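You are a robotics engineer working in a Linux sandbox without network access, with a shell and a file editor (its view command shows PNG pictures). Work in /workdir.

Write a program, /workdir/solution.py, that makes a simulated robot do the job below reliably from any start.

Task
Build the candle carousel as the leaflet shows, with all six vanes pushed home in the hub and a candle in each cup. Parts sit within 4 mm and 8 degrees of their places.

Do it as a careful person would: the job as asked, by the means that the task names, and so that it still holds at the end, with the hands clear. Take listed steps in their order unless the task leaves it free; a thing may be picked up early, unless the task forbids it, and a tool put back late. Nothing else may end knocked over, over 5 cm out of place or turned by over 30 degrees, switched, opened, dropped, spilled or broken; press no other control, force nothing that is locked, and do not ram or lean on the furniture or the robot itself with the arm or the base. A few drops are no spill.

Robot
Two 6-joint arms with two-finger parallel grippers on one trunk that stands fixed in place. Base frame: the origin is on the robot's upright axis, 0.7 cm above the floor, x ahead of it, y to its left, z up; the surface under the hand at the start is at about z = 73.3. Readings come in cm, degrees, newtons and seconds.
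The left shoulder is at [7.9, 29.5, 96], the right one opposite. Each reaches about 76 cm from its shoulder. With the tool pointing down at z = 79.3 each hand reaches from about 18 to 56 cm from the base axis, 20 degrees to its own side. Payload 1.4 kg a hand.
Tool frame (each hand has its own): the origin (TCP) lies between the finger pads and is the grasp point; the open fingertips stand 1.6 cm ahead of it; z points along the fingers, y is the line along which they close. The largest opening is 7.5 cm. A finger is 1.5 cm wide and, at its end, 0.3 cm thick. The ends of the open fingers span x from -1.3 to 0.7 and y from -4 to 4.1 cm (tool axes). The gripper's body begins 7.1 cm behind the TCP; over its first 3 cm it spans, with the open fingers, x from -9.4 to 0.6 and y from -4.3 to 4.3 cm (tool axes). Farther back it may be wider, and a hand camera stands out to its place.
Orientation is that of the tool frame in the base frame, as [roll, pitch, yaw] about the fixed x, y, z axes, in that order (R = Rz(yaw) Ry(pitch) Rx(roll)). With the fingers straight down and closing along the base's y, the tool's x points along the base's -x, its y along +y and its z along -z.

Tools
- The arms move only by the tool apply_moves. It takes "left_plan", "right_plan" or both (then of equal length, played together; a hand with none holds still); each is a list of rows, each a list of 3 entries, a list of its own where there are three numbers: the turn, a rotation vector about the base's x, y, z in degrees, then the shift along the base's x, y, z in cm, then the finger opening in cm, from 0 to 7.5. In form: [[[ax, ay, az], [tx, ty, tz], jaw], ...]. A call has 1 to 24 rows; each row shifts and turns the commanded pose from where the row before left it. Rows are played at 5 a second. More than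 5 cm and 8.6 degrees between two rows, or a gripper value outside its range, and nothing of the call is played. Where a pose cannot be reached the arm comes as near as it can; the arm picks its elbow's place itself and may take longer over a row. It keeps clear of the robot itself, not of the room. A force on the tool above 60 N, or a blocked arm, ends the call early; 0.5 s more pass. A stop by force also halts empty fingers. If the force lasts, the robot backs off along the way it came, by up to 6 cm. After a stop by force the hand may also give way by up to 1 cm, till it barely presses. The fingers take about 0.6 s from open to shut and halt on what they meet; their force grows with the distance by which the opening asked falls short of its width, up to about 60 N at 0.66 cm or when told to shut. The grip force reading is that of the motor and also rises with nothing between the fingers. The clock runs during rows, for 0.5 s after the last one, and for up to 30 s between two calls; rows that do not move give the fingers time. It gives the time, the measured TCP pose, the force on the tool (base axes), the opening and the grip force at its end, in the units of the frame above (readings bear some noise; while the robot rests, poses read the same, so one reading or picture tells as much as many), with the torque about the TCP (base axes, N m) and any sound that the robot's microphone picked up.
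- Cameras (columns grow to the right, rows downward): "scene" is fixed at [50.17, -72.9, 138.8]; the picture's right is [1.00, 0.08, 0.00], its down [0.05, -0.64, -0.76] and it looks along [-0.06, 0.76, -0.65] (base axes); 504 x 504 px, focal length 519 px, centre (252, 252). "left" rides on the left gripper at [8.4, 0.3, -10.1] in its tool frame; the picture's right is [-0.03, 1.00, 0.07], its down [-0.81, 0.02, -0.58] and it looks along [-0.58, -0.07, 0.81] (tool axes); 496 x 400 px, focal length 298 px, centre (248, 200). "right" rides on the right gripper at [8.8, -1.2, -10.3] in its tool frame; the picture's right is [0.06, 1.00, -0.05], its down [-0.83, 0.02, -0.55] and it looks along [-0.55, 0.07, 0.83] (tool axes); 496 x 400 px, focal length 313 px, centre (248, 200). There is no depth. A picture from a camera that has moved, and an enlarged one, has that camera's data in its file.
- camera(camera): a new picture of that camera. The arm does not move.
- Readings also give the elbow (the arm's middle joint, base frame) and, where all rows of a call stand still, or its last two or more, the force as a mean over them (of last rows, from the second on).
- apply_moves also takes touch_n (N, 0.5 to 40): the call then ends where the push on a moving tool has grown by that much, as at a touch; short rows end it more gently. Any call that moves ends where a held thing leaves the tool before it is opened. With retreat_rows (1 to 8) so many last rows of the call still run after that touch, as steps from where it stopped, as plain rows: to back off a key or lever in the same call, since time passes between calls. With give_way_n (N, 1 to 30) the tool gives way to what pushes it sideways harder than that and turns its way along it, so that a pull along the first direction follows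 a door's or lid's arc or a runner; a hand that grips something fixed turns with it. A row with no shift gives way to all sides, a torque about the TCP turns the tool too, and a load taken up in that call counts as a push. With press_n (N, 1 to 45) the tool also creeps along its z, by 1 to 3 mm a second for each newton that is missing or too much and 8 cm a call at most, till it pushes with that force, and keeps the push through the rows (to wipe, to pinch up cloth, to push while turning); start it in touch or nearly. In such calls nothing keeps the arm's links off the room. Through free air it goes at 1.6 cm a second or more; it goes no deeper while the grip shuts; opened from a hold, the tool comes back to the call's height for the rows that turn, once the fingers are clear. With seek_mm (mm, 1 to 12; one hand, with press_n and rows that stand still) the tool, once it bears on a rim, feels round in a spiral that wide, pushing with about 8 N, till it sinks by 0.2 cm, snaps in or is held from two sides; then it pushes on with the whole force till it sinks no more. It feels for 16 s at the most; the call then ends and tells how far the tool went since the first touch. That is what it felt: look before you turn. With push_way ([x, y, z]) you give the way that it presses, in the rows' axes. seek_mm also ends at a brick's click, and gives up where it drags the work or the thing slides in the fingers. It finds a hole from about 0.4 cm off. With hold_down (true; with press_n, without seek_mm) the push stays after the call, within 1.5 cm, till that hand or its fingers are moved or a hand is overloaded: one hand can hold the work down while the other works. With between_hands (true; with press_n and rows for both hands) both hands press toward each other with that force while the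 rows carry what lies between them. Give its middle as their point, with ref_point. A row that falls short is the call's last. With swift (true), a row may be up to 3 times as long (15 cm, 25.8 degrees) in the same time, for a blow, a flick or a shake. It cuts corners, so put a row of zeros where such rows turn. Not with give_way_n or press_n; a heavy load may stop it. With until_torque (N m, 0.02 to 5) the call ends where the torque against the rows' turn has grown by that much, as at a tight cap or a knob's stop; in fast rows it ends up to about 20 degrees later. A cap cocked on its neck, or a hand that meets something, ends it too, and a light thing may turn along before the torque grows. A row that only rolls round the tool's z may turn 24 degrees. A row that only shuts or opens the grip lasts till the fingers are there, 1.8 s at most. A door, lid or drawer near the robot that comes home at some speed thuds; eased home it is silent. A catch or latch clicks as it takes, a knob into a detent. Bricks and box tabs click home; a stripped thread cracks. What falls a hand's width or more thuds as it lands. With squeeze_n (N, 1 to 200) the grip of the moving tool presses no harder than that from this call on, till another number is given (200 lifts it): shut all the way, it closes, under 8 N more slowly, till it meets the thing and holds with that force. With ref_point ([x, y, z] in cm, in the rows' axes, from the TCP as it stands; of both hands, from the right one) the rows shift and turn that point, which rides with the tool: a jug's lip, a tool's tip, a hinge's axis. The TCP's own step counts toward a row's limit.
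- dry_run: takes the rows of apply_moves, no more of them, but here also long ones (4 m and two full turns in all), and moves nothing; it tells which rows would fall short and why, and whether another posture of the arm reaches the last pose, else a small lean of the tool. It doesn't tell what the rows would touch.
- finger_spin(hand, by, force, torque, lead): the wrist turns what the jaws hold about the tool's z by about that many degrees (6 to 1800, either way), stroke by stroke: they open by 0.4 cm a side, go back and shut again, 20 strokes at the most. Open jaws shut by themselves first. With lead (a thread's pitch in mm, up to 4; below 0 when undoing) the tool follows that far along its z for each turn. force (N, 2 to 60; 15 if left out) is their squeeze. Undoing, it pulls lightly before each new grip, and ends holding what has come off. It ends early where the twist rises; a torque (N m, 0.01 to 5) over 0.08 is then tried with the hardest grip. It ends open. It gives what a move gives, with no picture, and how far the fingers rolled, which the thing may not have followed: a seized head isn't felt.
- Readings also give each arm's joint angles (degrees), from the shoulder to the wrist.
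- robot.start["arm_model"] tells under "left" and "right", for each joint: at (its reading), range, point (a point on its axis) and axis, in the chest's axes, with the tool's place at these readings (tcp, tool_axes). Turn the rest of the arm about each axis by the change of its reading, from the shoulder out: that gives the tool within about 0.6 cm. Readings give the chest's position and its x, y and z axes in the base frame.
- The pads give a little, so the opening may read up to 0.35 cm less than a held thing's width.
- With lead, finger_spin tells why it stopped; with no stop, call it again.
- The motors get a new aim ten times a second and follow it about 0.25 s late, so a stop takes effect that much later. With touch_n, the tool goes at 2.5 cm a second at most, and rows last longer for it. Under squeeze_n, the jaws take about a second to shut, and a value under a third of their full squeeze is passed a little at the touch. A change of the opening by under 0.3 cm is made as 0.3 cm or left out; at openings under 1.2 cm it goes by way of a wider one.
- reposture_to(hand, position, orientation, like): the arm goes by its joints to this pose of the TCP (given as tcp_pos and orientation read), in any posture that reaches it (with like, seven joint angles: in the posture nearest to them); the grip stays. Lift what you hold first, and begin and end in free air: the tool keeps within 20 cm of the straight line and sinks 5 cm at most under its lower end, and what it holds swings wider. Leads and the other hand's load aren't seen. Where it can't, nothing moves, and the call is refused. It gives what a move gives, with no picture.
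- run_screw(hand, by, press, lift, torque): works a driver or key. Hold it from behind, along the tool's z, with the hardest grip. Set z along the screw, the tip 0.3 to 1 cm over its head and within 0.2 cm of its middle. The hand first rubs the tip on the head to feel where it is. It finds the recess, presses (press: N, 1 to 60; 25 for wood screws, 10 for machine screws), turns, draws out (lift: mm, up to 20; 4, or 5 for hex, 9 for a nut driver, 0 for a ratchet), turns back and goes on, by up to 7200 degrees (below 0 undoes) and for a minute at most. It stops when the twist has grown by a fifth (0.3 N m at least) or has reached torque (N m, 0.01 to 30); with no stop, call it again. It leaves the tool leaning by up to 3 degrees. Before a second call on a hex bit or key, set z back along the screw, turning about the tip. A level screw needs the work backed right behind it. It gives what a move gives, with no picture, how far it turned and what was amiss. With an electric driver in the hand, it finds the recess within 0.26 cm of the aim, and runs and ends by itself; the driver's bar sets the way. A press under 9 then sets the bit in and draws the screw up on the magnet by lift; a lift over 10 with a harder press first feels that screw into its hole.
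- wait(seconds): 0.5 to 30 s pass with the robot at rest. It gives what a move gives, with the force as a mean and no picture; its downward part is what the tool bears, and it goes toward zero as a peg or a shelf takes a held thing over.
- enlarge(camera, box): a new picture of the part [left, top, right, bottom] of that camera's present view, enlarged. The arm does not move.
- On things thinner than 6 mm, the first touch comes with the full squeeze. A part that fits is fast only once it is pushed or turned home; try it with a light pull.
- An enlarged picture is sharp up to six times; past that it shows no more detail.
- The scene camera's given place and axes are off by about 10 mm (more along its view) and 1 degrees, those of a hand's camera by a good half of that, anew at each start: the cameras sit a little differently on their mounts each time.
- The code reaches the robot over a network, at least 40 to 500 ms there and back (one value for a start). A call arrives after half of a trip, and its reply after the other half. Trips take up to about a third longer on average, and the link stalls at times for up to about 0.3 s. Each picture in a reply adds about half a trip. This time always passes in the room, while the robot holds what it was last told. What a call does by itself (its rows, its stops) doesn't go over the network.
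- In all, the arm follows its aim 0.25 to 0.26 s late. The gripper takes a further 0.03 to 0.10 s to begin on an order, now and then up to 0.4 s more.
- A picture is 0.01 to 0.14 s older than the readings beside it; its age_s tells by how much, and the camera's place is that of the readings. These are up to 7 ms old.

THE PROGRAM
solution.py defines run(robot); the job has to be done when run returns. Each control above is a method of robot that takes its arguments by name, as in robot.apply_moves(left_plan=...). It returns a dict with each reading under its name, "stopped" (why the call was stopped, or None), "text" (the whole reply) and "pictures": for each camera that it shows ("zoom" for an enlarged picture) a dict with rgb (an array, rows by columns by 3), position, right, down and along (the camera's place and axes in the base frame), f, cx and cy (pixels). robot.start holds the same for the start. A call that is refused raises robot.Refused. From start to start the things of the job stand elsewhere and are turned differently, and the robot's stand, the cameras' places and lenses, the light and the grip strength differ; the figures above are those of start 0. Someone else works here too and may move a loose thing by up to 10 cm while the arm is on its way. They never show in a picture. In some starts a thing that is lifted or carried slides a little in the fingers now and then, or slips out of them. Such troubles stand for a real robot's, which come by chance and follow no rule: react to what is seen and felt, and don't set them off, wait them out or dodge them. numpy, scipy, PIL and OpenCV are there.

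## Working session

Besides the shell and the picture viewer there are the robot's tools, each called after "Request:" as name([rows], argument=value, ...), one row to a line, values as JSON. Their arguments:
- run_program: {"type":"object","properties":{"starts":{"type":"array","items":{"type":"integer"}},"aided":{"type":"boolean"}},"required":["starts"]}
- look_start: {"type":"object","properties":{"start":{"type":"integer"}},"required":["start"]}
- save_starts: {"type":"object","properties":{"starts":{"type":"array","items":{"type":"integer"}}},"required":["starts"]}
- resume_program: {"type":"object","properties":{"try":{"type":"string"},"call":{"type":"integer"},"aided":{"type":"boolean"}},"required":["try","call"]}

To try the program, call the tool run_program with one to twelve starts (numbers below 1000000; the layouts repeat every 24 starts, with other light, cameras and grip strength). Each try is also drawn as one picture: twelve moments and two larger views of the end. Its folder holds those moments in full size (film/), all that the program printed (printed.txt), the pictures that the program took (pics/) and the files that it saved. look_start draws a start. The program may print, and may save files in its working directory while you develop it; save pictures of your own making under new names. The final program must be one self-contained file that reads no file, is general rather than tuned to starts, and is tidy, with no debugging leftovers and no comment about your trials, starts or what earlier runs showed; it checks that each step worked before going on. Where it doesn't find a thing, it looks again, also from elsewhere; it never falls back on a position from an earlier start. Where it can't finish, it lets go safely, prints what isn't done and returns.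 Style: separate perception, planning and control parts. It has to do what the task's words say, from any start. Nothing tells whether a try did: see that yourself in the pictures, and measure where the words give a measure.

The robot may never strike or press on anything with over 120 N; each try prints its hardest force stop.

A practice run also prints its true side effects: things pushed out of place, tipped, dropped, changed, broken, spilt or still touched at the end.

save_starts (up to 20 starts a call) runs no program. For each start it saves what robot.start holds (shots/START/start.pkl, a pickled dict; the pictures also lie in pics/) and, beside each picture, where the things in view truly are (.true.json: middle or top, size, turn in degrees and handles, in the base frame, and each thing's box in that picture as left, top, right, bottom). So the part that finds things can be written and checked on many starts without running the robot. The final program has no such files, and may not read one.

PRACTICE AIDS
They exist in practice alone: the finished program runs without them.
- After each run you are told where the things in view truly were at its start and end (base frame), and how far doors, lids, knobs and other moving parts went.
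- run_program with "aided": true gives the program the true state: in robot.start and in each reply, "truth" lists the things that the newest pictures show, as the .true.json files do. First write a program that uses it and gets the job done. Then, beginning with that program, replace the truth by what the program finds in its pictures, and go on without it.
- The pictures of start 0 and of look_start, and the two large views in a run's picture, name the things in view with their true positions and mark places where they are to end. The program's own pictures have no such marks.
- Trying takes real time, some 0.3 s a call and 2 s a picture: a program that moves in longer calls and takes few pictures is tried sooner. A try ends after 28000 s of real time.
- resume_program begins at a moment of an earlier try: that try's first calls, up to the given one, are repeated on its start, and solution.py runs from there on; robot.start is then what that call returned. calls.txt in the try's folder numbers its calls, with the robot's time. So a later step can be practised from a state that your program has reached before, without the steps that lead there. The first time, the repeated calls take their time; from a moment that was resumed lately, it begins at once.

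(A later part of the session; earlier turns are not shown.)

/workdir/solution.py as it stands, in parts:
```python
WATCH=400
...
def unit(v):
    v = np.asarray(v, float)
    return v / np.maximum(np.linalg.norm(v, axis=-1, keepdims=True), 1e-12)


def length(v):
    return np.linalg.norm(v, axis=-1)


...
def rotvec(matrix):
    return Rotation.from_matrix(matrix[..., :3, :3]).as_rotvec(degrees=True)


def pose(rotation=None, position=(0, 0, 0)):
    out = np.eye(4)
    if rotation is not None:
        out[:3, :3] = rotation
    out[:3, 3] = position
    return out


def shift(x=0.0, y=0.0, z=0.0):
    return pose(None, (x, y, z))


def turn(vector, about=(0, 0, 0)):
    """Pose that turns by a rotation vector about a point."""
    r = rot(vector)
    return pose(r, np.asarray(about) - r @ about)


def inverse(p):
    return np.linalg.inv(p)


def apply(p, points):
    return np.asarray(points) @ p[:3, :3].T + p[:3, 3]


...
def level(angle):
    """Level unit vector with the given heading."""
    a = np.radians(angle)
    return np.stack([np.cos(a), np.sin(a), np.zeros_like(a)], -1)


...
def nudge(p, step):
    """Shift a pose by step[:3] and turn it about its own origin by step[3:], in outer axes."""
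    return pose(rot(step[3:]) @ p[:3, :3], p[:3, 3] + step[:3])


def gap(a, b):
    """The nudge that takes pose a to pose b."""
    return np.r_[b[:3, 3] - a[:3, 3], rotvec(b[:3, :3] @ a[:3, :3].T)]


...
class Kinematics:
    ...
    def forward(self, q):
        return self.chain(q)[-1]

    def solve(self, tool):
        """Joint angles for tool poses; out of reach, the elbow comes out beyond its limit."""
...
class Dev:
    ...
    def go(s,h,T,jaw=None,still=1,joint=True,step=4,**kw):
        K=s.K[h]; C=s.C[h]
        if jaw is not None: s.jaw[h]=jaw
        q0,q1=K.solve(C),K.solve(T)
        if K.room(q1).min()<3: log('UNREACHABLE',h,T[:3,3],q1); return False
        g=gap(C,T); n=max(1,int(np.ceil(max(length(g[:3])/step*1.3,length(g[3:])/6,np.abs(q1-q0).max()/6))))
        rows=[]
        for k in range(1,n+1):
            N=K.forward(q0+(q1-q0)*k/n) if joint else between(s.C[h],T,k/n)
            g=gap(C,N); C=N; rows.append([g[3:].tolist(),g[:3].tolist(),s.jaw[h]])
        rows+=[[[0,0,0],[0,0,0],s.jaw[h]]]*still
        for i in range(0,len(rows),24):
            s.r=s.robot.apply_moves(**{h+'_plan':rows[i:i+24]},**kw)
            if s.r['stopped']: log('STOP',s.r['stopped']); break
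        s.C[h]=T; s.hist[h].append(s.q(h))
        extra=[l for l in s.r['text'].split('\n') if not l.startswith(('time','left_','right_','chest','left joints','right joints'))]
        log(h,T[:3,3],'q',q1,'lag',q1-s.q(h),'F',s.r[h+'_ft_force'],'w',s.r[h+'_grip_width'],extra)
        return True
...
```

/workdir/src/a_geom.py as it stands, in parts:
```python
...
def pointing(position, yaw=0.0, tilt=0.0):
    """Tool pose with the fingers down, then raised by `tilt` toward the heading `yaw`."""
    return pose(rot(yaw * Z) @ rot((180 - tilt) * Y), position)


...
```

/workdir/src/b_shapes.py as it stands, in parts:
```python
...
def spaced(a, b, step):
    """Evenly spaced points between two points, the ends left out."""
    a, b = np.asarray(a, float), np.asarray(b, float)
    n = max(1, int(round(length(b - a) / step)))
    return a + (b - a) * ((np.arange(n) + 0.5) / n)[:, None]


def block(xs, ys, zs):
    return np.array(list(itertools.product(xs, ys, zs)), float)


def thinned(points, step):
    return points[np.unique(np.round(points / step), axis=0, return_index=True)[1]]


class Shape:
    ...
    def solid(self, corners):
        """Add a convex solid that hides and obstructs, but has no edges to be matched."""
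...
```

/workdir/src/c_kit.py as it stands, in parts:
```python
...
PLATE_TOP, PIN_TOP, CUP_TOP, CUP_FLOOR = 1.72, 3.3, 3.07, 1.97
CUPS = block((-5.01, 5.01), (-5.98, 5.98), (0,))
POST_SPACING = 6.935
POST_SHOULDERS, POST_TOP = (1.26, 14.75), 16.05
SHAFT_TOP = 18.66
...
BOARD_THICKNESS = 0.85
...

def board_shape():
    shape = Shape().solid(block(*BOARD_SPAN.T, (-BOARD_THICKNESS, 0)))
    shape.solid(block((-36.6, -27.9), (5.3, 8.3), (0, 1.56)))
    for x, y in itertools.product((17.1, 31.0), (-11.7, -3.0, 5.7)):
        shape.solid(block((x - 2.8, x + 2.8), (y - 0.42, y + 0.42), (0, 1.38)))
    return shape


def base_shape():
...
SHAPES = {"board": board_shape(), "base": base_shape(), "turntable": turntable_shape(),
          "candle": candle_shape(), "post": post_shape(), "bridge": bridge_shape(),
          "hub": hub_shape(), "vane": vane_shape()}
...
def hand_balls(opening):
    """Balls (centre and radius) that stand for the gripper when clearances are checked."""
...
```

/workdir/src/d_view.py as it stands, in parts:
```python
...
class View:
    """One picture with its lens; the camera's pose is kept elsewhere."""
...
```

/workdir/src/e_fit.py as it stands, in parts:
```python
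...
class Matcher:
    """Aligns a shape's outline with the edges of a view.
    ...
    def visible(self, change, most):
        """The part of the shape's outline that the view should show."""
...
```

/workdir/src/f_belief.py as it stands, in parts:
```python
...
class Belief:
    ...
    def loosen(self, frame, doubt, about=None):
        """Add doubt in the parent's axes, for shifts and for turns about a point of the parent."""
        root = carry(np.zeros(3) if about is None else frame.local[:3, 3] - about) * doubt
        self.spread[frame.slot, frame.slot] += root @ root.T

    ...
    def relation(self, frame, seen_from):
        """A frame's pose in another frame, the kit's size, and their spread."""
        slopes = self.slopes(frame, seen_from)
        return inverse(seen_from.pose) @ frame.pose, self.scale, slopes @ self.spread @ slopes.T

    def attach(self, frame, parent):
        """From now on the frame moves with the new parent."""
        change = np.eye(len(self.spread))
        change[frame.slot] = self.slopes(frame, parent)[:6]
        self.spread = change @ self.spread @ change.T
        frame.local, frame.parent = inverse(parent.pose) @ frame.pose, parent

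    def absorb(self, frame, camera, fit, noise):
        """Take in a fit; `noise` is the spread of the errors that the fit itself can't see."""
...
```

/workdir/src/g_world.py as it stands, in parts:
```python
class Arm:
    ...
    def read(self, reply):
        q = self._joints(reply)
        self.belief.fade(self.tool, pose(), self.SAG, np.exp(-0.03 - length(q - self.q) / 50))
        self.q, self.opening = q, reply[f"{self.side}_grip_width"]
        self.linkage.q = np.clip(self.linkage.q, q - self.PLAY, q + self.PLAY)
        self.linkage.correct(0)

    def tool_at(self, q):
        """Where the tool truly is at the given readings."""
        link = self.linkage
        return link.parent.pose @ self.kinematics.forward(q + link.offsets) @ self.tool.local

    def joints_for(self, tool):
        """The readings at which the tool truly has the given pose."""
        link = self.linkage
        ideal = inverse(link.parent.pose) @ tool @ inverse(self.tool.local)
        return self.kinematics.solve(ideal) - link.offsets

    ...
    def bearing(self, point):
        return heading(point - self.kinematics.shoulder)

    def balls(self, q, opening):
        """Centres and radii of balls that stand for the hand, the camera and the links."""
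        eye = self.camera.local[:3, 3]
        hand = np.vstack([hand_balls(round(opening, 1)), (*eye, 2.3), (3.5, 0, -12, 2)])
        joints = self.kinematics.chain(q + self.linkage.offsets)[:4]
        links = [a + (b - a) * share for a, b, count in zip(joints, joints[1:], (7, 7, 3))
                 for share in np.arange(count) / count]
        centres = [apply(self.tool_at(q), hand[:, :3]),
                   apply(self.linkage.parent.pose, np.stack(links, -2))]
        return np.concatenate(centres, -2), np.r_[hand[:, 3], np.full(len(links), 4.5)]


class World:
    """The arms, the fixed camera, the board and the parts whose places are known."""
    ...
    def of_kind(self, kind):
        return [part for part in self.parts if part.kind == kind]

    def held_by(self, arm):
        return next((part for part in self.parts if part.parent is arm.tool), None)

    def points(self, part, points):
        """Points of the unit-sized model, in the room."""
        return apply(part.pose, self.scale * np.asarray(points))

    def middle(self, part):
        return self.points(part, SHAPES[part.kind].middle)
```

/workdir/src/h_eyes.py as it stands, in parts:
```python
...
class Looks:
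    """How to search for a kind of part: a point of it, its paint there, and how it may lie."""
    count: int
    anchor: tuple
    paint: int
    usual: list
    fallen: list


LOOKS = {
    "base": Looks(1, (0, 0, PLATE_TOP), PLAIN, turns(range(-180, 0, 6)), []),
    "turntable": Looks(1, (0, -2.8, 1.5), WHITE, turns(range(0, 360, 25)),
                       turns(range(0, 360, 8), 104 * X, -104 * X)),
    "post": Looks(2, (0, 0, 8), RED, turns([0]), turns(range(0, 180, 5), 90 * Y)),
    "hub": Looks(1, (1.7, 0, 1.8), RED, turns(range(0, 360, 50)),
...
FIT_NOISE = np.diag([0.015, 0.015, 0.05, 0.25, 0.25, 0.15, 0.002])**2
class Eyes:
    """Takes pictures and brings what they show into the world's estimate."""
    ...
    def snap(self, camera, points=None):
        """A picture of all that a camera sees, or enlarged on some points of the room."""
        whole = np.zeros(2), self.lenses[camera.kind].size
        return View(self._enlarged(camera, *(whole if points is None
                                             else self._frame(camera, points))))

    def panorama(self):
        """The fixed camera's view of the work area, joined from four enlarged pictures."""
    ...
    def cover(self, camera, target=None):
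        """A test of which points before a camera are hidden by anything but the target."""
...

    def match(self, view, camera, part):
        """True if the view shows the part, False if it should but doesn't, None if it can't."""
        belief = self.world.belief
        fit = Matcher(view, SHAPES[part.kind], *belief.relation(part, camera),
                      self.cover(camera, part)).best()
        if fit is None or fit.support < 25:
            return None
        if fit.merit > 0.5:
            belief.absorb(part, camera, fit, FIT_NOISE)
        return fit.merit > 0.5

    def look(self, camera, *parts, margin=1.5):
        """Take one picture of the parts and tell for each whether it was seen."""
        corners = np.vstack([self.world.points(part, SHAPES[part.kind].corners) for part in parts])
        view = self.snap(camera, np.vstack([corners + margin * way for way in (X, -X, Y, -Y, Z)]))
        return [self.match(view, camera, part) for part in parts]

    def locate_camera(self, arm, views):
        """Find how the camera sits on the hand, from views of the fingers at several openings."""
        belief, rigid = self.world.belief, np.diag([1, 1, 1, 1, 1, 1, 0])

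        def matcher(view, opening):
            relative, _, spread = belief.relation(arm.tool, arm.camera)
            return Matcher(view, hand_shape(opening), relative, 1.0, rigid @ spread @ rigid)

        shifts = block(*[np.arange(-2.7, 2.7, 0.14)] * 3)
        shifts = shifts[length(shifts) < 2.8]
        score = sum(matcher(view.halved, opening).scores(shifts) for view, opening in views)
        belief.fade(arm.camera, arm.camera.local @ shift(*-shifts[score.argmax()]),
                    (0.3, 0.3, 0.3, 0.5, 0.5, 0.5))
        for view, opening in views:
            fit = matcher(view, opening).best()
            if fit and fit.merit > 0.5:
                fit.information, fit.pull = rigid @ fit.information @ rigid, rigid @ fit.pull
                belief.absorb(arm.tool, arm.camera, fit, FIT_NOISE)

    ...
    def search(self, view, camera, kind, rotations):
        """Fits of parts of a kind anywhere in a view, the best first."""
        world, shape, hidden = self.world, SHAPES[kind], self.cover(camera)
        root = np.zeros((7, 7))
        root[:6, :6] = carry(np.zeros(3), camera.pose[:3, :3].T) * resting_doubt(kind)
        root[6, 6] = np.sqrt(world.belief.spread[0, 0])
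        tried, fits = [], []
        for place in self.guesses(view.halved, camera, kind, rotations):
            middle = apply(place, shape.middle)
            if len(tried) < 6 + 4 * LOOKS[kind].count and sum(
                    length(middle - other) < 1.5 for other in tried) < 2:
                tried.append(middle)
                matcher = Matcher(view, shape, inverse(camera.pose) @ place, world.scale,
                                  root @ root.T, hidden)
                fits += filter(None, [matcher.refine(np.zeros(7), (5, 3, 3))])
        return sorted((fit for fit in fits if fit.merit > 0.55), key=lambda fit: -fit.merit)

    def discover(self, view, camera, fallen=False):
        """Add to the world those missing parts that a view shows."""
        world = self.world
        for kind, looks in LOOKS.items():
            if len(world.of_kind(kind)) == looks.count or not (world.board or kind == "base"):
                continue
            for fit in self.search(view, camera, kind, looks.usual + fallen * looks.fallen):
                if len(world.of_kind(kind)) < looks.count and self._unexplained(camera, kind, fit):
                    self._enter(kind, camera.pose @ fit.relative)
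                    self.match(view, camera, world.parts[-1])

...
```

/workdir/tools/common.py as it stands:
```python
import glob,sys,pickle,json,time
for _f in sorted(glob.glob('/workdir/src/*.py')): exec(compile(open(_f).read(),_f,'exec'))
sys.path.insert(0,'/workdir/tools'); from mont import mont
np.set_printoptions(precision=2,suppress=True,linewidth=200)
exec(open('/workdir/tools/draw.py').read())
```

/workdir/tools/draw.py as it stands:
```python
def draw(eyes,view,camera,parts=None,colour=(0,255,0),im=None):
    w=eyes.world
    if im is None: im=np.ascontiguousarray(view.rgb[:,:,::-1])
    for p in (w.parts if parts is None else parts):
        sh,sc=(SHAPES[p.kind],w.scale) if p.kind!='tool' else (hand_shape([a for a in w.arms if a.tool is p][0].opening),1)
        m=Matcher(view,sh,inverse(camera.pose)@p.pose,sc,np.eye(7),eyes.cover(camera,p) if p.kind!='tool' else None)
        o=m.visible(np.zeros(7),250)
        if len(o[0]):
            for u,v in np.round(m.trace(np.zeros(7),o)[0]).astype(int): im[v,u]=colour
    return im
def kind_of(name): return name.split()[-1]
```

View /workdir/v/a.png

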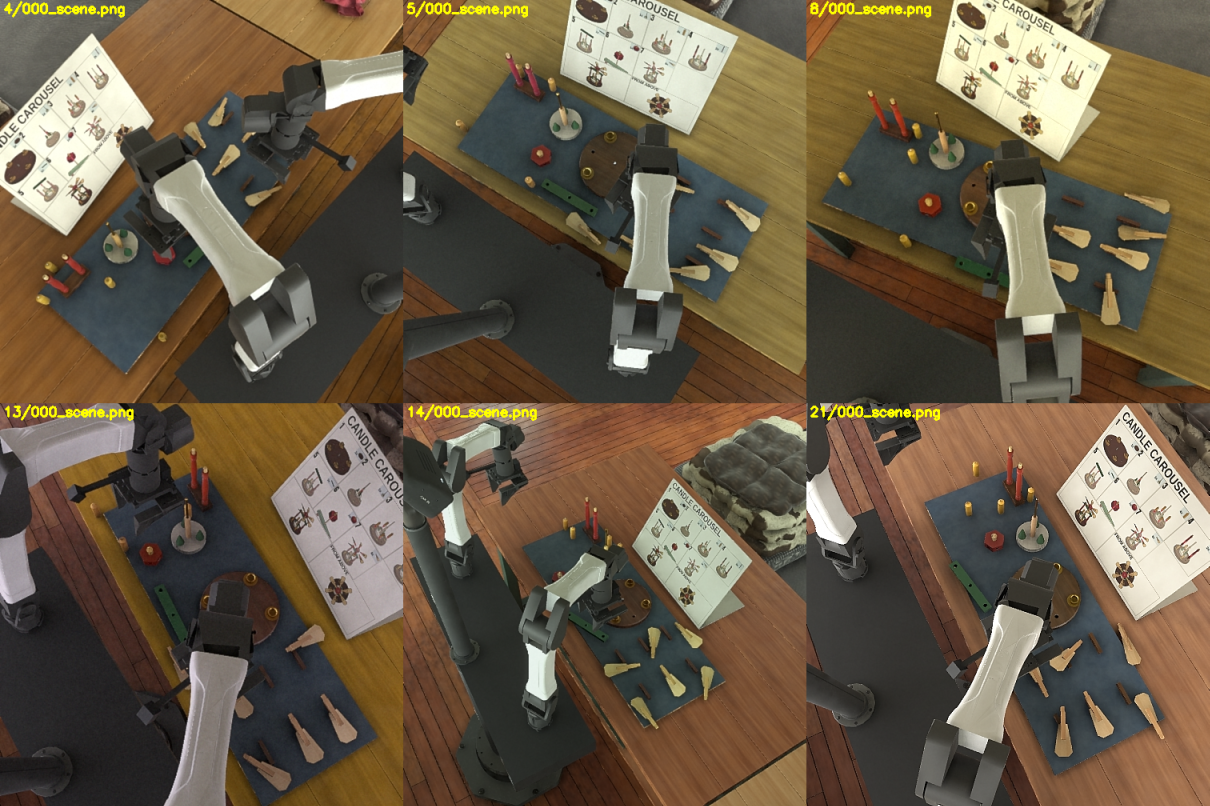

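```bash
cd /workdir && python - <<'E'
s=open('src/c_kit.py').read()
s=s.replace('''        shape.solid(block((x - 2.8, x + 2.8), (y - 0.42, y + 0.42), (0, 1.38)))
    return shape''','''        shape.solid(block((x - 2.8, x + 2.8), (y - 0.42, y + 0.42), (0, 1.38)))
    table = block((-150, 150), (-150, 150), (-20, -BOARD_THICKNESS))
    leaflet = np.vstack([block((-26, 26), (16, 45), (-1,)), block((-26, 26), (29,), (26,))])
    return shape.solid(table).solid(leaflet)''')
s=s.replace('''def board_shape():
''','''def board_shape():
    """The board with its post holder and vane rests, the table, and the leaflet behind it."""
''')
open('src/c_kit.py','w').write(s)
s=open('src/g_world.py').read()
s=s.replace("hand = np.vstack([hand_balls(round(opening, 1)), (*eye, 2.3), (3.5, 0, -12, 2)])",
"""stalk = [(*at, 1.0) for at in spaced((0, 0, -11), eye, 2)]
        hand = np.vstack([hand_balls(round(opening, 1)), (*eye + (0.6, 0, -0.8), 1.8), *stalk])""")
open('src/g_world.py','w').write(s)
s=open('src/h_eyes.py').read()
s=s.replace('''        corners = np.vstack([self.world.points(part, SHAPES[part.kind].corners) for part in parts])
        view = self.snap(camera, np.vstack([corners + margin * way for way in (X, -X, Y, -Y, Z)]))
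        return [self.match(view, camera, part) for part in parts]
''','''        shown = [self.world.points(part, self._matcher(self.lenses[camera.kind], camera, part)
                                   .visible(np.zeros(7), 100)[0]) for part in parts]
        if max(map(len, shown)) < 25:
            return [None] * len(parts)
        view = self.snap(camera, np.vstack([points + margin * way for points in shown
                                            for way in (X, -X, Y, -Y, Z, -Z)]))
        return [self.match(view, camera, part) for part in parts]
''')
s=s.replace('''    def match(self, view, camera, part):''','''    def _matcher(self, view, camera, part):
        return Matcher(view, SHAPES[part.kind], *self.world.belief.relation(part, camera),
                       self.cover(camera, part))

    def match(self, view, camera, part):''')
s=s.replace('''        belief = self.world.belief
        fit = Matcher(view, SHAPES[part.kind], *belief.relation(part, camera),
                      self.cover(camera, part)).best()
''','''        fit = self._matcher(view, camera, part).best()
''').replace("            belief.absorb(part, camera, fit, FIT_NOISE)","            self.world.belief.absorb(part, camera, fit, FIT_NOISE)")
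s=s.replace("    count: int\n","    count: int\n    least: float\n")
for k,v in dict(base=.6,turntable=.6,post=.6,hub=.7,bridge=.7,vane=.66,candle=.88).items():
    import re
    s=re.sub(r'("%s": Looks\(\d), '%k,r'\1, %s, '%v,s)
s=s.replace("        return sorted((fit for fit in fits if fit.merit > 0.55), key=lambda fit: -fit.merit)","        return sorted((f for f in fits if f.merit > LOOKS[kind].least), key=lambda f: -f.merit)")
open('src/h_eyes.py','w').write(s)
E
cat > src/i_plan.py <<'E'
# ----------------------------------------------------------------------------------------
# Planning: clearances, routes, viewpoints and grasps.
# ----------------------------------------------------------------------------------------

class Trouble(Exception):
    """A step did not work out."""


class Space:
    """What one arm, with whatever it holds, has to keep clear of."""

    def __init__(self, world, arm, opening, without=(), alone=False):
        self.world, self.arm, self.opening = world, arm, opening
        held = world.held_by(arm)
        clouds = [world.points(part, SHAPES[part.kind].cloud) for part in world.parts
                  if part is not held and part not in without]
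        if not alone:
            other = world.other(arm)
            centres, radii = other.balls(other.q, other.opening)
            clouds += [centres + np.outer(radii, way) for way in unit(block(*[(-1, 0, 1)] * 3))]
        self.tree = cKDTree(np.vstack(clouds))
        self.load = np.zeros((0, 3))
        if held and held not in without:
            self.load = apply(held.local, world.scale * thinned(SHAPES[held.kind].cloud, 0.8))

    def clearance(self, q):
        """The least gap at each of some postures; bulky parts of the arm count as nearer."""
        centres, radii = self.arm.balls(q, self.opening)
        centres = np.concatenate([centres, apply(self.arm.tool_at(q), self.load)], -2)
        radii = np.r_[radii, np.zeros(len(self.load))]
        gaps = np.empty(centres.shape[:-1])
        for which, reach in ((radii < 1.5, 3.5), (radii >= 1.5, 8)):
            gaps[:, which] = self.tree.query(centres[:, which], 1, 0.03, 2, reach)[0]
        if self.world.board:
            scale = self.world.scale
            fixed = scale * SHAPES["board"].distance(
                apply(inverse(self.world.board.pose), centres) / scale)
            gaps = np.minimum(gaps, fixed + 0.45 * (radii < 1))
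        return np.minimum(((gaps - radii) * np.where(radii < 1.5, 1, 0.7)).min(1), 2.3)

    def strain(self, tools, least=0.5):
        """A cost for each tool pose: infinite where it is out of reach or touches something."""
        q = self.arm.joints_for(tools)
        room = self.arm.room(q)
        gaps = np.zeros(len(q))
        if np.any(room > 3):
            gaps[room > 3] = self.clearance(q[room > 3])
        cost = (4 * np.maximum(1.3 - gaps, 0)**2 + (np.maximum(14 - room, 0) / 7)**2
                + (q[:, 4] / 70)**2 + (q[:, 5] / 150)**2)
        return np.where(gaps > least, cost, np.inf)

    def _waypoints(self, start, goal):
        kinematics, nodes = self.arm.kinematics, [start, goal]
        for share, up, back in itertools.product((0, 1, 0.3, 0.7), (0, 3, 7, 12, 19, 27, 36),
                                                 (0, 4, 10, 18, 28)):
            q = start + share * (goal - start)
            nodes.append(kinematics.solve(shift(*up * Z - back * level(q[0])) @ kinematics.forward(q)))
        low, high = kinematics.limits.T
        return np.vstack([nodes[:2], np.clip(nodes[2:], low + (4, 4, 20, 4, 4, 4), high - 4)])

    def route(self, goal, margin=2.0):
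        """Postures that lead from the present one to the goal, away from all things."""
        nodes = self._waypoints(self.arm.q, goal)
        ends = self.clearance(nodes[:2])

        def passable(q):
            ramp = 0.85 * ends - 0.25 + 0.1 * travel(q[:, None] - nodes[:2])
            return self.clearance(q) > np.minimum(ramp.min(1), margin)

        usable = passable(nodes) | (np.arange(len(nodes)) < 2)
        cost = (travel(nodes[:, None] - nodes) + 2) * np.outer(usable, usable)
        checked = set()
        for _ in range(600):
            before = dijkstra(cost, indices=1, return_predecessors=True)[1]
            if before[0] < 0:
                break
            way = [0]
            while way[-1] != 1:
                way.append(before[way[-1]])
            for a, b in set(zip(way, way[1:])) - checked:
                checked.add((a, b))
                if not all(passable(np.linspace(nodes[a], nodes[b], int(cost[a, b] / step) + 3)[1:-1])
                           .all() for step in (6, 1)):
                    cost[[a, b]] *= 1.03
                    cost[:, [a, b]] *= 1.03
                    cost[a, b] = cost[b, a] = 0
            if cost[way[:-1], way[1:]].all():
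                return nodes[way[1:]]
        if margin > 0.5:
            return self.route(goal, margin / 2.2)
        raise Trouble(f"the {self.arm.side} arm finds no free way")


def travel(change):
    """Roughly how far the hand moves when the joints change by so much."""
    change = np.asarray(change)
    return length(np.concatenate([change[..., [0, 4, 5]] * (0.8, 0.35, 0.2),
                                  np.cumsum(change[..., 1:4], -1) * 0.45], -1))


def viewpoint(world, arm, target, aside, elevation, distance):
    """A free posture from which the hand's camera sees the target about as asked."""
    changes = block((0, -15, 15, -35, 35), (0, -10, 10, -22, 22), (0, -5, 5, 11, 18))
    tools = []
    for yaw, down, far in changes + (arm.bearing(target) + aside, elevation, distance):
        sight = pointing(target, yaw, 90 - down)[:3, 2]
        tools.append(pointing(target - far * sight, yaw, 66 - down) @ shift(*-arm.camera.local[:3, 3]))
    cost = Space(world, arm, 7.5).strain(np.array(tools), 2.0) + length(changes / (15, 10, 5))
    if not np.isfinite(cost.min()):
        raise Trouble(f"the {arm.side} camera has no place to look from")
    return arm.joints_for(tools[cost.argmin()])


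@dataclass
class Grasp:
    """The tool's pose in a part's frame, the pinched point of the tool, and the width there."""
    local: np.ndarray
    pinch: np.ndarray
    width: float
    cost: float

    @property
    def opening(self):
        return min(self.width + 2.2, 7.5)


# For each kind of part: where it may be pinched, the yaw there, its width, and a cost.
HOLDS = {
    "turntable": [((0, 0, 15), 0, 0.56, 0), ((0, 0, 9), 0, 1.44, 1)],
    "candle": [((0, 0, 3.3), 0, 1.74, 0)],
    "post": [((0, 0, 13), 0, 1.64, 0), ((0, 0, 8), 0, 1.6, 2)],
    "bridge": [((x, 0, 0.55), 0, 2.49, cost) for x, cost in ((0, 0), (-3.5, 1), (3.5, 2))],
    "hub": [((0, 0, 3.55), 0, 1.5, 0)],
    "vane": [((2.75, 0, 0), 180, 1.06, 0), ((2.75, 0, 0), 0, 1.06, 1)],
}
SYMMETRIES = {kind: np.array([turn(angle * axis) for angle in range(0, 360, step)])
              for kind, axis, step in (("turntable", Z, 12), ("candle", Z, 12), ("post", Z, 12),
                                       ("bridge", Z, 180), ("hub", Z, 12), ("vane", X, 180))}


def grasps(kind, scale):
    depths = {"bridge": (0.2, 0.45, 0.9), "vane": (0.2, 0.45, 0.9), "hub": (0.7,)}.get(kind, (1.2,))
    for (spot, yaw, width, cost), depth, tilt in itertools.product(HOLDS[kind], depths,
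                                                                   range(-10, 91, 5)):
        pinch = np.array([0.1 - 0.36 * depth, 0, 1.68 - 0.93 * depth])
        local = pointing(scale * np.array(spot), yaw, tilt) @ shift(*-pinch)
        yield Grasp(local, pinch, scale * width, cost + ((tilt - 20) / 30)**2 + 4 * (1.2 - depth))


@dataclass(eq=False)
class Seat:
    """Where a part belongs, at unit size: its pose on the host, the point of it that goes in
    first, the way in (in the part's axes) and how deep it goes."""
    name: str
    kind: str
    host: str
    local: np.ndarray
    depth: float
    way: np.ndarray
    part: Frame = None

    def home(self, world):
        host = world.of_kind(self.host)[0]
        return host.pose @ pose(self.local[:3, :3], world.scale * self.local[:3, 3])

    def nearest(self, world, place):
        """Of the equally good poses in the seat, the one turned least from the given pose."""
        homes = self.home(world) @ SYMMETRIES[self.kind]
        home = homes[length(rotvec(inverse(homes) @ place)).argmin()]
        return home @ turn(rotvec(inverse(home) @ place) * Z) if len(homes) > 2 else home


def leaflet():
    """The seats in the order of the leaflet."""
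    foot = PLATE_TOP - POST_SHOULDERS[0]
    return [
        Seat("the turntable", "turntable", "base", shift(z=PLATE_TOP), PIN_TOP - PLATE_TOP, -Z),
        *(Seat("a candle", "candle", "base", shift(*cup + CUP_FLOOR * Z), CUP_TOP - CUP_FLOOR, -Z)
          for cup in CUPS[[3, 1, 2, 0]]),
        *(Seat("a post", "post", "base", shift(x, 0, foot), POST_SHOULDERS[0], -Z)
          for x in (POST_SPACING, -POST_SPACING)),
        Seat("the bridge", "bridge", "base", shift(z=foot + POST_SHOULDERS[1]), 1.3, -Z),
        Seat("the hub", "hub", "turntable", shift(z=SHAFT_TOP - 1.5), 1.5, -Z),
    ]


def plan_transfer(world, arm, part, homes):
    """The cheapest grasp for taking a part to one of some poses: cost, grasp and that pose."""
    best = np.inf, None, None
    symmetries, spaces = SYMMETRIES[part.kind], {}
    homes = (np.array(homes)[:, None] @ symmetries).reshape(-1, 4, 4)
    for grasp in sorted(grasps(part.kind, world.scale), key=lambda g: g.cost):
        if grasp.cost > best[0]:
            break
        if grasp.width not in spaces:
            spaces[grasp.width] = (Space(world, arm, grasp.opening, alone=True),
                                   Space(world, arm, grasp.width + 1.2, [part], alone=True))
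        taking = spaces[grasp.width][0].strain(part.pose @ symmetries @ grasp.local)
        if grasp.cost + taking.min() < best[0]:
            giving = spaces[grasp.width][1].strain(homes @ grasp.local)
            cost = grasp.cost + taking.min() + 1.5 * giving.min()
            if cost < best[0]:
                twin = symmetries[taking.argmin()]
                best = (cost, Grasp(twin @ grasp.local, grasp.pinch, grasp.width, cost),
                        homes[giving.argmin()] @ inverse(twin))
    return best


E
cat > src/j_drive.py <<'E'
# ----------------------------------------------------------------------------------------
# Control: the joints are springs with friction, so all commands are worked out per joint.
# ----------------------------------------------------------------------------------------

STIFFNESS = np.radians([8000, 8000, 8000, 1000, 1000, 700])  # N cm for each degree
FRICTION = np.array([0.25, 1.15, 0.85, 0.85, 0.6, 0.55])  # degrees by which a joint trails
FINEST = np.array([0.25, 0.25, 0.25, 0.07, 0.07, 0.15])  # the least step worth trying


class Servo:
    """Commands one arm and keeps track of how far its joints trail the command."""

    def __init__(self, robot, world, arm):
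        self.robot, self.world, self.arm = robot, world, arm
        self.sent = arm.kinematics.forward(arm.q)
        self.jaw = 7.5
        self.lead = np.array([-FRICTION, FRICTION])  # going down, going up
        self.heard = ""

    @property
    def slack(self):
        """The lead at which the joints push neither way."""
        return self.lead.mean(0)

    def lead_for(self, direction):
        return self.slack + direction * (self.lead[1] - self.lead[0]) / 2

    def rows(self, commands):
        low, high = self.arm.kinematics.limits.T
        rows = []
        for q in np.clip(commands, low + (0.5, 0.5, 8, 0.5, 0.5, 0.5), high - 0.5):
            step = gap(self.sent, self.arm.kinematics.forward(q))
            step /= max(1, length(step[:3]) / 4.9, length(step[3:]) / 8.5)
            self.sent = nudge(self.sent, step)
            rows.append([step[3:].tolist(), step[:3].tolist(), float(self.jaw)])
        return {f"{self.arm.side}_plan": rows}

    def play(self, commands, **options):
        for first in range(0, len(commands), 24):
            reply = self.robot.apply_moves(**self.rows(commands[first:first + 24]), **options)
            for arm in self.world.arms:
                arm.read(reply)
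            self.heard += reply["text"]
            if reply["stopped"]:
                self.sent = self.arm.kinematics.forward(self.arm.q)
                raise Trouble(f"the {self.arm.side} arm was stopped: {reply['stopped']}")

    def grip(self, opening, **options):
        self.jaw = opening
        self.play([self.arm.q + self.slack] * 4, **options)

    def glide(self, postures, pace=3.0):
        """Move through free air by way of the postures, at most `pace` cm in a row."""
        path = [self.arm.q]
        for q in postures:
            change = q - path[-1]
            count = max(travel(change) / pace, length([change[1:4].sum(), *change[[0, 4, 5]]]) / 6)
            share = (1 - np.cos(np.linspace(0, np.pi, int(1.4 * count) + 3)[1:])) / 2
            path += list(path[-1] + np.outer(share, change))
        path = np.array(path + path[-1:] * 2)
        trailing, commands = path[0], []
        for q in path[1:]:
            trailing = np.clip(trailing, q - 0.1, q + 0.1)
            commands.append(q + self.lead_for((q - trailing) / 0.1))
        self.play(commands + [path[-1] + self.slack])
        for joint in np.flatnonzero(np.abs(change) > 1.2):
            self.lead[int(change[joint] > 0), joint] += 0.3 * np.clip((q - self.arm.q)[joint], -2, 2)

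    def straight(self, tool, pace=1.0):
        """Move the tool to a nearby pose."""
        self.glide([self.arm.joints_for(tool)], pace)

    def jacobian(self, point):
        return self.arm.kinematics.jacobian(self.arm.q + self.arm.linkage.offsets, point)

    def steer(self, goal, point, weights, tries=10):
        """Tap the joints along until the weighted error of a point of the tool is under one."""
        boost = np.ones(6)
        for _ in range(tries):
            error = weights @ gap(self.arm.tool.pose @ shift(*point), goal @ shift(*point))
            if length(error) < 1:
                return True
            slopes, used = weights @ self.jacobian(point), np.ones(6)
            for _ in range(3):
                a = slopes * used
                change = np.linalg.solve(a.T @ a + np.diag((4 * FINEST)**2), a.T @ error)
                used = np.abs(change) > FINEST
            if not used.any():
                return True
            before, way = self.arm.q, np.sign(change) * used
            tap = before + 1.5 * change * used + self.lead_for(1.15 * boost * way)
            self.play([tap, tap, before + change * used + self.slack])
            share = (self.arm.q - before)[used] / change[used]
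            boost[used] *= 1 + 0.15 * np.clip(1 - share, -1.5, 1)
        return False

    def push(self, tool, point, force, shake=0.0, rows=10):
        """Aim at a pose and bear on it with a force, shaking the joints to overcome friction."""
        load = self.jacobian(point)[:3].T @ force * 180 / np.pi / STIFFNESS
        start = self.arm.kinematics.solve(self.sent)
        end = self.arm.joints_for(tool) + load + self.slack
        k = np.arange(1, rows + 1)[:, None]
        wobble = np.sin(np.radians(90 * k + np.array([45, 45, 225, 135, 45, 135]))) * 2**0.5
        ramp = np.minimum(k / (0.6 * rows), 1)
        self.play([*(start + (end - start) * ramp + shake * FRICTION * wobble), end])


E
cat > src/k_job.py <<'E'
# ----------------------------------------------------------------------------------------
# The job.
# ----------------------------------------------------------------------------------------

class Job:
    def __init__(self, robot):
        self.world = World(robot.start)
        self.belief = self.world.belief
        self.eyes = Eyes(robot, self.world)
        self.servos = {arm: Servo(robot, self.world, arm) for arm in self.world.arms}
        self.seats = leaflet()

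    def go(self, arm, q, opening=None):
        servo = self.servos[arm]
        route = Space(self.world, arm, max(opening or 0, arm.opening)).route(q)
        servo.jaw = opening or servo.jaw
        servo.glide(route)

    def parked(self, arm):
        side = np.sign(arm.kinematics.shoulder[1])
        return arm.kinematics.solve(pointing((26, 55 * side, 106), 50 * side, 25))

    def wake(self):
        """Raise and park the arms, and find how the cameras sit on the hands."""
        for arm, servo in self.servos.items():
            parked = self.parked(arm)
            views = []
            for q, opening in (([arm.q[0], *parked[1:]], 2), ((parked + [arm.q[0], *parked[1:]]) / 2, 4.5),
                               (parked, 7.5)):
                servo.jaw = opening
                servo.glide([np.array(q)])
                views.append((self.eyes.snap(arm.camera), arm.opening))
            self.eyes.locate_camera(arm, views)

    def survey(self):
        world = self.world
        self.eyes.discover(self.eyes.panorama(), world.overview)
        self.eyes.look(world.overview, world.base)
        for arm in world.arms:
            for aside, elevation, distance in ((0, 50, 48), (30, 60, 38), (-30, 60, 38), (0, 65, 28)):
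                self.go(arm, viewpoint(world, arm, world.middle(world.base), aside, elevation, distance))
                view = self.eyes.snap(arm.camera)
                for part in world.parts:
                    self.eyes.match(view, arm.camera, part)
            self.watch(arm, world.middle(world.base))

    def watch(self, arm, point):
        side = np.sign(arm.kinematics.shoulder[1])
        self.go(arm, viewpoint(self.world, arm, point, -35 * side, 30, 42), 7.5)

    def take(self, arm, part, grasp):
        world, servo = self.world, self.servos[arm]
        self.go(arm, arm.joints_for(shift(z=5) @ part.pose @ grasp.local), grasp.opening)
        self.belief.loosen(part, (0.3, 0.3, 0.05, 0.5, 0.5, 3))
        for height in (1.5, 0):
            if not self.eyes.look(arm.camera, part)[0]:
                raise Trouble(f"the {part.kind} is not where it was")
            goal = shift(z=height) @ part.pose @ grasp.local
            servo.straight(goal)
        servo.steer(goal, grasp.pinch, np.diag([6, 6, 6, 0.3, 0.3, 0.3]))
        self.eyes.look(arm.camera, part)
        servo.steer(part.pose @ grasp.local, grasp.pinch, np.diag([6, 6, 6, 0.3, 0.3, 0.3]))
        servo.grip(0, squeeze_n=40)
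        servo.grip(0)
        if not -0.5 < arm.opening - grasp.width < 0.3:
            raise Trouble(f"the fingers did not close on the {part.kind}")
        self.belief.attach(part, arm.tool)
        self.belief.loosen(part, (0.1, 0.2, 0.1, 3, 2, 3), grasp.pinch)
        servo.straight(shift(z=3.5) @ arm.tool.pose, 0.5)
        if not self.eyes.look(arm.camera, part)[0]:
            raise Trouble(f"the {part.kind} is not in the hand")

    def observe(self, arm, *parts):
        for camera in (arm.camera, self.world.other(arm).camera, self.world.overview):
            self.eyes.look(camera, *parts, margin=0.7)

    def insert(self, arm, part, grasp, seat, home):
        world, servo = self.world, self.servos[arm]
        host = world.of_kind(seat.host)[0]
        way, depth = home[:3, :3] @ seat.way, world.scale * seat.depth

        def tool_for(back):
            return shift(*-back * way) @ seat.nearest(world, home) @ inverse(part.local)

        def left():
            return (seat.home(world) - part.pose)[:3, 3] @ way

        self.go(arm, arm.joints_for(tool_for(depth + 2.5)))
        self.belief.loosen(part, (0.1, 0.02, 0.1, 0.3, 1, 0.3), grasp.pinch)
        self.belief.loosen(world.base, (0.1, 0.1, 0, 0, 0, 0.5))
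        self.observe(arm, host, part)
        servo.straight(tool_for(depth + 0.7), 0.5)
        tip = part.local[:3, 3]
        servo.steer(tool_for(depth + 0.6), tip, np.diag([3, 3, 3, 1, 1, 0.3]))
        for _ in range(2):
            self.observe(arm, host, part)
            arcs = servo.jacobian(tip)[:3].T
            joint = np.abs(unit(arcs[:3]) @ way).argmax()
            across = np.eye(3) - np.outer(arcs[joint], way) / (arcs[joint] @ way)
            weights = np.zeros((7, 6))
            weights[:3, :3], weights[3:6, 3:] = 18 * across, 0.2 * np.eye(3)
            servo.steer(tool_for(depth), tip, weights)
        step = np.eye(6)[joint] * (left() - depth + 0.5) / (arcs[joint] @ way)
        servo.glide([arm.q + step], 0.3)
        self.report("entered", part, seat)
        for force in (0, 4, 10):
            servo.push(tool_for(0), tip, force * way, 1.5)
            self.report(f"pushed {force}", part, seat)
            self.belief.loosen(part, (0.2, 0.03, 0.2, 1, 2, 1), grasp.pinch)
            self.belief.loosen(world.base, (0.2, 0.2, 0, 0, 0, 1))
            self.observe(arm, host, part)
            self.report("seen", part, seat)
            if left() < 0.1:
                break
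        servo.push(arm.tool.pose, tip, 0 * way, rows=4)
        self.belief.attach(part, host)
        servo.grip(grasp.width + 1.4)
        servo.straight(shift(z=5) @ arm.tool.pose)
        self.belief.loosen(part, (0.1, 0.1, 0.3, 1, 1, 3))
        self.belief.loosen(world.base, (0.1, 0.1, 0, 0, 0, 0.5))
        self.observe(arm, host, part)
        self.report("released", part, seat)
        seat.part = part

    def report(self, what, part, seat):
        pass

    def fit(self, seat):
        world = self.world
        loose = [p for p in world.of_kind(seat.kind) if all(p is not s.part for s in self.seats)]
        plans = [(*plan_transfer(world, arm, part, [seat.home(world)]), arm, part)
                 for part in loose for arm in world.arms]
        cost, grasp, home, arm, part = min(plans, key=lambda plan: plan[0])
        if grasp is None:
            raise Trouble(f"no way to grasp {seat.name}")
        self.watch(world.other(arm), home[:3, 3])
        self.take(arm, part, grasp)
        self.insert(arm, part, grasp, seat, home)


E
cat > tools/dev.py <<'E'
# dev harness: exec'd after the sources inside module 'sol'
import pickle, time, os, sys, traceback
np.set_printoptions(precision=2,suppress=True,linewidth=220)
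exec(open('/workdir/tools/draw.py').read())
LOG=open('log.txt','w',buffering=1); T0=time.time(); os.makedirs('o',exist_ok=True); os.makedirs('ck',exist_ok=True)
class G: n=0; truth=None; last=None; view=None; job=None; wait=0; saved=0
def log(*a): print('%d %ds'%(G.n,time.time()-T0),*a,file=LOG)
class Proxy:
    def __init__(s,r): s.__dict__['r']=r
    def __reduce__(s): return (getproxy,())
    def __getattr__(s,k):
        v=getattr(s.r,k)
        if k in('start','Refused'): return v
        def f(**kw):
            t=time.time(); r=v(**kw); G.n+=1; G.wait+=time.time()-t
            if r.get('truth'): G.truth=r['truth']
            if k=='apply_moves':
                G.last=r
                extra=[l for l in r['text'].split('\n') if l and not l.startswith(('time','left_','right_','chest','left joints','right joints'))]
                if extra or r['stopped']: log('  TEXT',r['stopped'],extra)
            return r
        return f
def getproxy(): return G.proxy
def hook(cls,name):
    def deco(f):
        old=getattr(cls,name) if isinstance(cls,type) else cls[name]
        new=lambda *a,**k: f(old,*a,**k)
        setattr(cls,name,new) if isinstance(cls,type) else cls.__setitem__(name,new)
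    return deco
def flush():
    if G.view: cv2.imwrite('o/%04d_%s.jpg'%G.view[:2],G.view[3],[1,88]); G.view=None
@hook(Matcher,'best')
def _(old,s,*a,**k):
    G.fit=old(s,*a,**k); G.prior=s.relative; return G.fit
@hook(Eyes,'match')
def _(old,s,view,cam,part,*a,**k):
    r=old(s,view,cam,part,*a,**k); f=G.fit
    if not G.view or G.view[2] is not view: flush(); G.view=[G.n,cam.kind,view,np.ascontiguousarray(view.rgb[:,:,::-1])]
    draw(s,view,cam,[part],(0,255,0) if r else (255,0,255),G.view[3])
    if f: log('    see',cam.kind,part.kind,r,'q%.2f n%d s%.0f'%(f.quality,f.support,f.surprise),gap(G.prior,f.relative))
    return r
@hook(Eyes,'discover')
def _(old,s,view,cam,*a,**k):
    pickle.dump((s.world,dict(rgb=view.rgb,f=view.f,cx=view.centre[0]+.5,cy=view.centre[1]+.5),cam,a,k),open('ck/disc%04d.pkl'%G.n,'wb'))
    r=old(s,view,cam,*a,**k); log('discover',cam.kind,len(s.world.parts),'missing',[k for k in LOOKS for _ in range(LOOKS[k].count-len(s.world.of_kind(k)))]); return r
@hook(Eyes,'locate_camera')
def _(old,s,arm,views):
    m=arm.camera.local; r=old(s,arm,views); log('mount',arm.side,gap(m,arm.camera.local),'q%.2f'%G.fit.quality); return r
@hook(Servo,'steer')
def _(old,s,goal,point,w,*a,**k):
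    e=lambda: gap(s.arm.tool.pose@shift(*point),goal@shift(*point)); e0=e(); n=G.n; r=old(s,goal,point,w,*a,**k)
    log('   steer',G.n-n,r,'%.1f->%.1f'%(length(w@e0),length(w@e())),e()); return r
@hook(Servo,'glide')
def _(old,s,qs,*a,**k):
    r=old(s,qs,*a,**k); log('   glide',s.arm.side,len(qs),s.arm.tool.pose[:3,3],'q',s.arm.q.round(),'err',qs[-1]-s.arm.q); return r
@hook(Servo,'grip')
def _(old,s,o,**k):
    r=old(s,o,**k); log('   grip',round(o,2),s.arm.opening,G.last[s.arm.side+'_grasp_force']); return r
def report(s,what,part,seat):
    h=seat.nearest(s.world,part.pose); log('  *',seat.kind,what,gap(h,part.pose),'base',s.world.base.local[:2,3],'F',G.last['left_ft_force'],G.last['right_ft_force'])
Job.report=report
def checkpoint(job,tag,extra=None):
    for e in job.eyes.lenses.values(): e.__dict__.pop('halved',None)
    lenses=job.eyes.lenses; job.eyes.lenses={k:dict(rgb=v.rgb,f=v.f,cx=v.centre[0]+.5,cy=v.centre[1]+.5) for k,v in lenses.items()}
    pickle.dump((job,extra),open('ck/%04d.pkl'%G.n,'wb')); job.eyes.lenses=lenses; log('CHECKPOINT',tag,'scale %.4f'%job.world.scale)
def truth_check(job):
    out=[]
    for p in job.world.parts:
        c=[np.array(x['centre'])-job.world.middle(p) for x in G.truth or [] if kind_of(x['name'])==p.kind]
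        if c: out.append('%s%s'%(p.kind[:2],min(c,key=length).round(1)))
    log('truth-est',' '.join(out))
def begin(robot,resume=None):
    G.proxy=Proxy(robot)
    if resume:
        G.job,extra=pickle.load(open('/workdir/runs/%s/ck/%04d.pkl'%resume,'rb')); G.n=resume[1]
        G.job.eyes.lenses={k:View(v) for k,v in G.job.eyes.lenses.items()}; G.extra=extra
        G.last={'left_ft_force':0,'right_ft_force':0}
    else: G.job=Job(G.proxy)
    return G.job
def devrun(robot):
    try: experiment(robot)
    except Exception: log(traceback.format_exc()); print(traceback.format_exc()[-300:])
    flush(); log('END cpu %.0f wait %.0f'%(time.process_time(),G.wait))
E
cat > tools/mk.sh <<'E'
#!/bin/bash
# usage: mk.sh watchdog_seconds experiment.py  -> dev solution.py
cd /workdir; mkdir -p build; f=build/sol_$(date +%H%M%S).py
cat src/*.py tools/dev.py $2 > $f; python -m py_compile $f || exit 1
(echo "WATCH=$1"; cat tools/watchdog.py; cat <<F
import os,sys,types
os.environ['OMP_NUM_THREADS']=os.environ['OPENBLAS_NUM_THREADS']='1'
m=types.ModuleType('sol'); sys.modules['sol']=m
exec(compile(open('/workdir/$f').read(),'/workdir/$f','exec'),m.__dict__)
run=m.devrun
F
) > solution.py
E
chmod +x tools/mk.sh; cat > /tmp/exp.py <<'E'
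def experiment(robot):
    j=begin(robot); j.wake(); j.survey(); j.eyes.snap(j.world.overview); truth_check(j)
    for a in j.world.arms: log(a.linkage.offsets,a.linkage.parent.local[:3,3])
    for s in j.seats[:3]:
        checkpoint(j,s.name); j.fit(s); truth_check(j)
    checkpoint(j,'end')
E
tools/mk.sh 560 /tmp/exp.py
```

```text
(no output)
```

Request:
run_program(starts=[7], aided=true)

```text
start 7: the program crashed; ended at 32 s after 17 calls; force stops 0; side effects: none; picture: runs/013_start7/film.png
truly, at the start (base frame, cm): carousel turntable middle [52.6, 28.6, 84.8], turned 144.0 degrees; carousel post middle [53.9, 47.3, 83.8], turned -117.0 degrees; carousel post middle [54.4, 41.5, 83.8], turned -165.0 degrees; carousel bridge middle [37.0, 40.8, 76.0], turned 90.0 degrees; vane hub middle [41.6, 29.9, 77.8], turned 98.0 degrees; carousel vane middle [40.4, -6.6, 77.4], turned 14.0 degrees; carousel vane middle [54.9, -1.5, 76.1], turned -164.0 degrees; carousel vane middle [66.5, -15.5, 75.4], turned -121.0 degrees; carousel vane middle [42.3, -26.5, 76.2], turned -101.0 degrees; carousel vane middle [49.8, -20.8, 77.3], turned -85.0 degrees; carousel vane middle [58.5, -20.1, 77.3], turned -85.0 degrees; carousel candle middle [42.7, 48.7, 78.1], turned -122.0 degrees; carousel candle middle [45.6, 47.9, 78.1], turned 171.0 degrees; carousel candle middle [41.9, 36.3, 78.1], turned 167.0 degrees; carousel candle middle [36.0, 10.7, 78.1], turned -119.0 degrees; carousel project board middle [47.2, 11.4, 75.9], turned -85.0 degrees
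truly, at the end (base frame, cm): carousel turntable middle [52.6, 28.6, 84.8], turned 144.0 degrees; carousel post middle [53.9, 47.3, 83.8], turned -117.0 degrees; carousel post middle [54.4, 41.5, 83.8], turned -165.0 degrees; carousel bridge middle [37.0, 40.8, 76.0], turned 90.0 degrees; vane hub middle [41.6, 29.9, 77.8], turned 98.0 degrees; carousel vane middle [40.4, -6.6, 77.4], turned 14.0 degrees; carousel vane middle [54.9, -1.5, 76.1], turned -164.0 degrees; carousel vane middle [66.5, -15.5, 75.4], turned -121.0 degrees; carousel vane middle [42.3, -26.5, 76.2], turned -101.0 degrees; carousel vane middle [49.8, -20.8, 77.3], turned -85.0 degrees; carousel vane middle [58.5, -20.1, 77.3], turned -85.0 degrees; carousel candle middle [42.7, 48.7, 78.1], turned -122.0 degrees; carousel candle middle [45.6, 47.9, 78.1], turned 171.0 degrees; carousel candle middle [41.9, 36.3, 78.1], turned 167.0 degrees; carousel candle middle [36.0, 10.7, 78.1], turned -119.0 degrees
                                    ~~~~~^^
  File "/workdir/build/sol_064844.py", line 1568, in flush
    if G.view: cv2.imwrite('o/%04d_%s.jpg'%G.view[:2],G.view[3],[1,88]); G.view=None
                           ~~~~~~~~~~~~~~~^~~~~~~~~~~
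TypeError: %d format: a real number is required, not list

Traceback (most recent call last):
  File "/workdir/build/sol_064844.py", line 1620, in devrun
    flush(); log('END cpu %.0f wait %.0f'%(time.process_time(),G.wait))
    ~~~~~^^
  File "/workdir/build/sol_064844.py", line 1568, in flush
    if G.view: cv2.imwrite('o/%04d_%s.jpg'%G.view[:2],G.view[3],[1,88]); G.view=None
                           ~~~~~~~~~~~~~~~^~~~~~~~~~~
TypeError: %d format: a real number is required, not list
```

```bash
cd /workdir && grep -v "see " runs/013*/log.txt | cut -c1-220 | head -90
```

```text
1 1s    glide left 1 [ 37.59  24.88 105.97] q [-9. -1. 88. 68. -1.  1.] err [ 0.    0.2  -0.17  0.18  0.08  0.33]
3 5s    glide left 1 [ 35.95  41.56 105.97] q [21. -0. 87. 68. -0.  2.] err [ 0.03 -0.5   0.43 -0.22 -0.22 -0.37]
5 8s    glide left 1 [ 26.07  54.9  105.85] q [51. -1. 88. 68. -0.  1.] err [ 0.16  0.2  -0.47  0.28 -0.22  0.03]
6 9s mount left [-0.16  0.61  0.15 -0.33  0.72 -0.43] q0.97
7 11s    glide right 1 [ 36.75 -38.75 106.04] q [-16.  -1.  88.  68.   1.  -2.] err [-0.1   0.15  0.07 -0.12  0.03  0.15]
9 14s    glide right 1 [ 32.78 -47.93 105.58] q [-34.   0.  88.  68.   0.  -1.] err [ 0.25 -0.85 -0.13  0.28  0.23 -0.05]
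11 16s    glide right 1 [ 26.   -54.89 106.03] q [-52.  -1.  88.  68.   1.  -1.] err [ 0.01  0.15  0.07 -0.22  0.03  0.05]
12 17s mount right [ 0.15 -0.45 -0.32  0.14  0.62  0.97] q0.90
16 29s discover scene 16 missing []
17 35s Traceback (most recent call last):
  File "/workdir/build/sol_064844.py", line 1618, in devrun
    try: experiment(robot)
         ~~~~~~~~~~^^^^^^^
  File "/workdir/build/sol_064844.py", line 1622, in experiment
    j=begin(robot); j.wake(); j.survey(); j.eyes.snap(j.world.overview); truth_check(j)
                              ~~~~~~~~^^
  File "/workdir/build/sol_064844.py", line 1435, in survey
    self.eyes.look(world.overview, world.base)
    ~~~~~~~~~~~~~~^^^^^^^^^^^^^^^^^^^^^^^^^^^^
  File "/workdir/build/sol_064844.py", line 979, in look
    return [self.match(view, camera, part) for part in parts]
            ~~~~~~~~~~^^^^^^^^^^^^^^^^^^^^
  File "/workdir/build/sol_064844.py", line 1564, in <lambda>
    new=lambda *a,**k: f(old,*a,**k)
                       ~^^^^^^^^^^^^
  File "/workdir/build/sol_064844.py", line 1575, in _
    if not G.view or G.view[2] is not view: flush(); G.view=[G.n,cam.kind,view,np.ascontiguousarray(view.rgb[:,:,::-1])]
                                            ~~~~~^^
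  File "/workdir/build/sol_064844.py", line 1568, in flush
    if G.view: cv2.imwrite('o/%04d_%s.jpg'%G.view[:2],G.view[3],[1,88]); G.view=None
                           ~~~~~~~~~~~~~~~^~~~~~~~~~~
TypeError: %d format: a real number is required, not list
```

```bash
cd /workdir && wc -l src/*; sed -i "s/%G.view\[:2\]/%tuple(G.view[:2])/" tools/dev.py; tools/mk.sh 560 /tmp/exp.py
```

```text
  188 src/a_geom.py
  134 src/b_shapes.py
  132 src/c_kit.py
   86 src/d_view.py
  127 src/e_fit.py
   99 src/f_belief.py
   93 src/g_world.py
  223 src/h_eyes.py
  208 src/i_plan.py
  107 src/j_drive.py
  140 src/k_job.py
 1537 total
```

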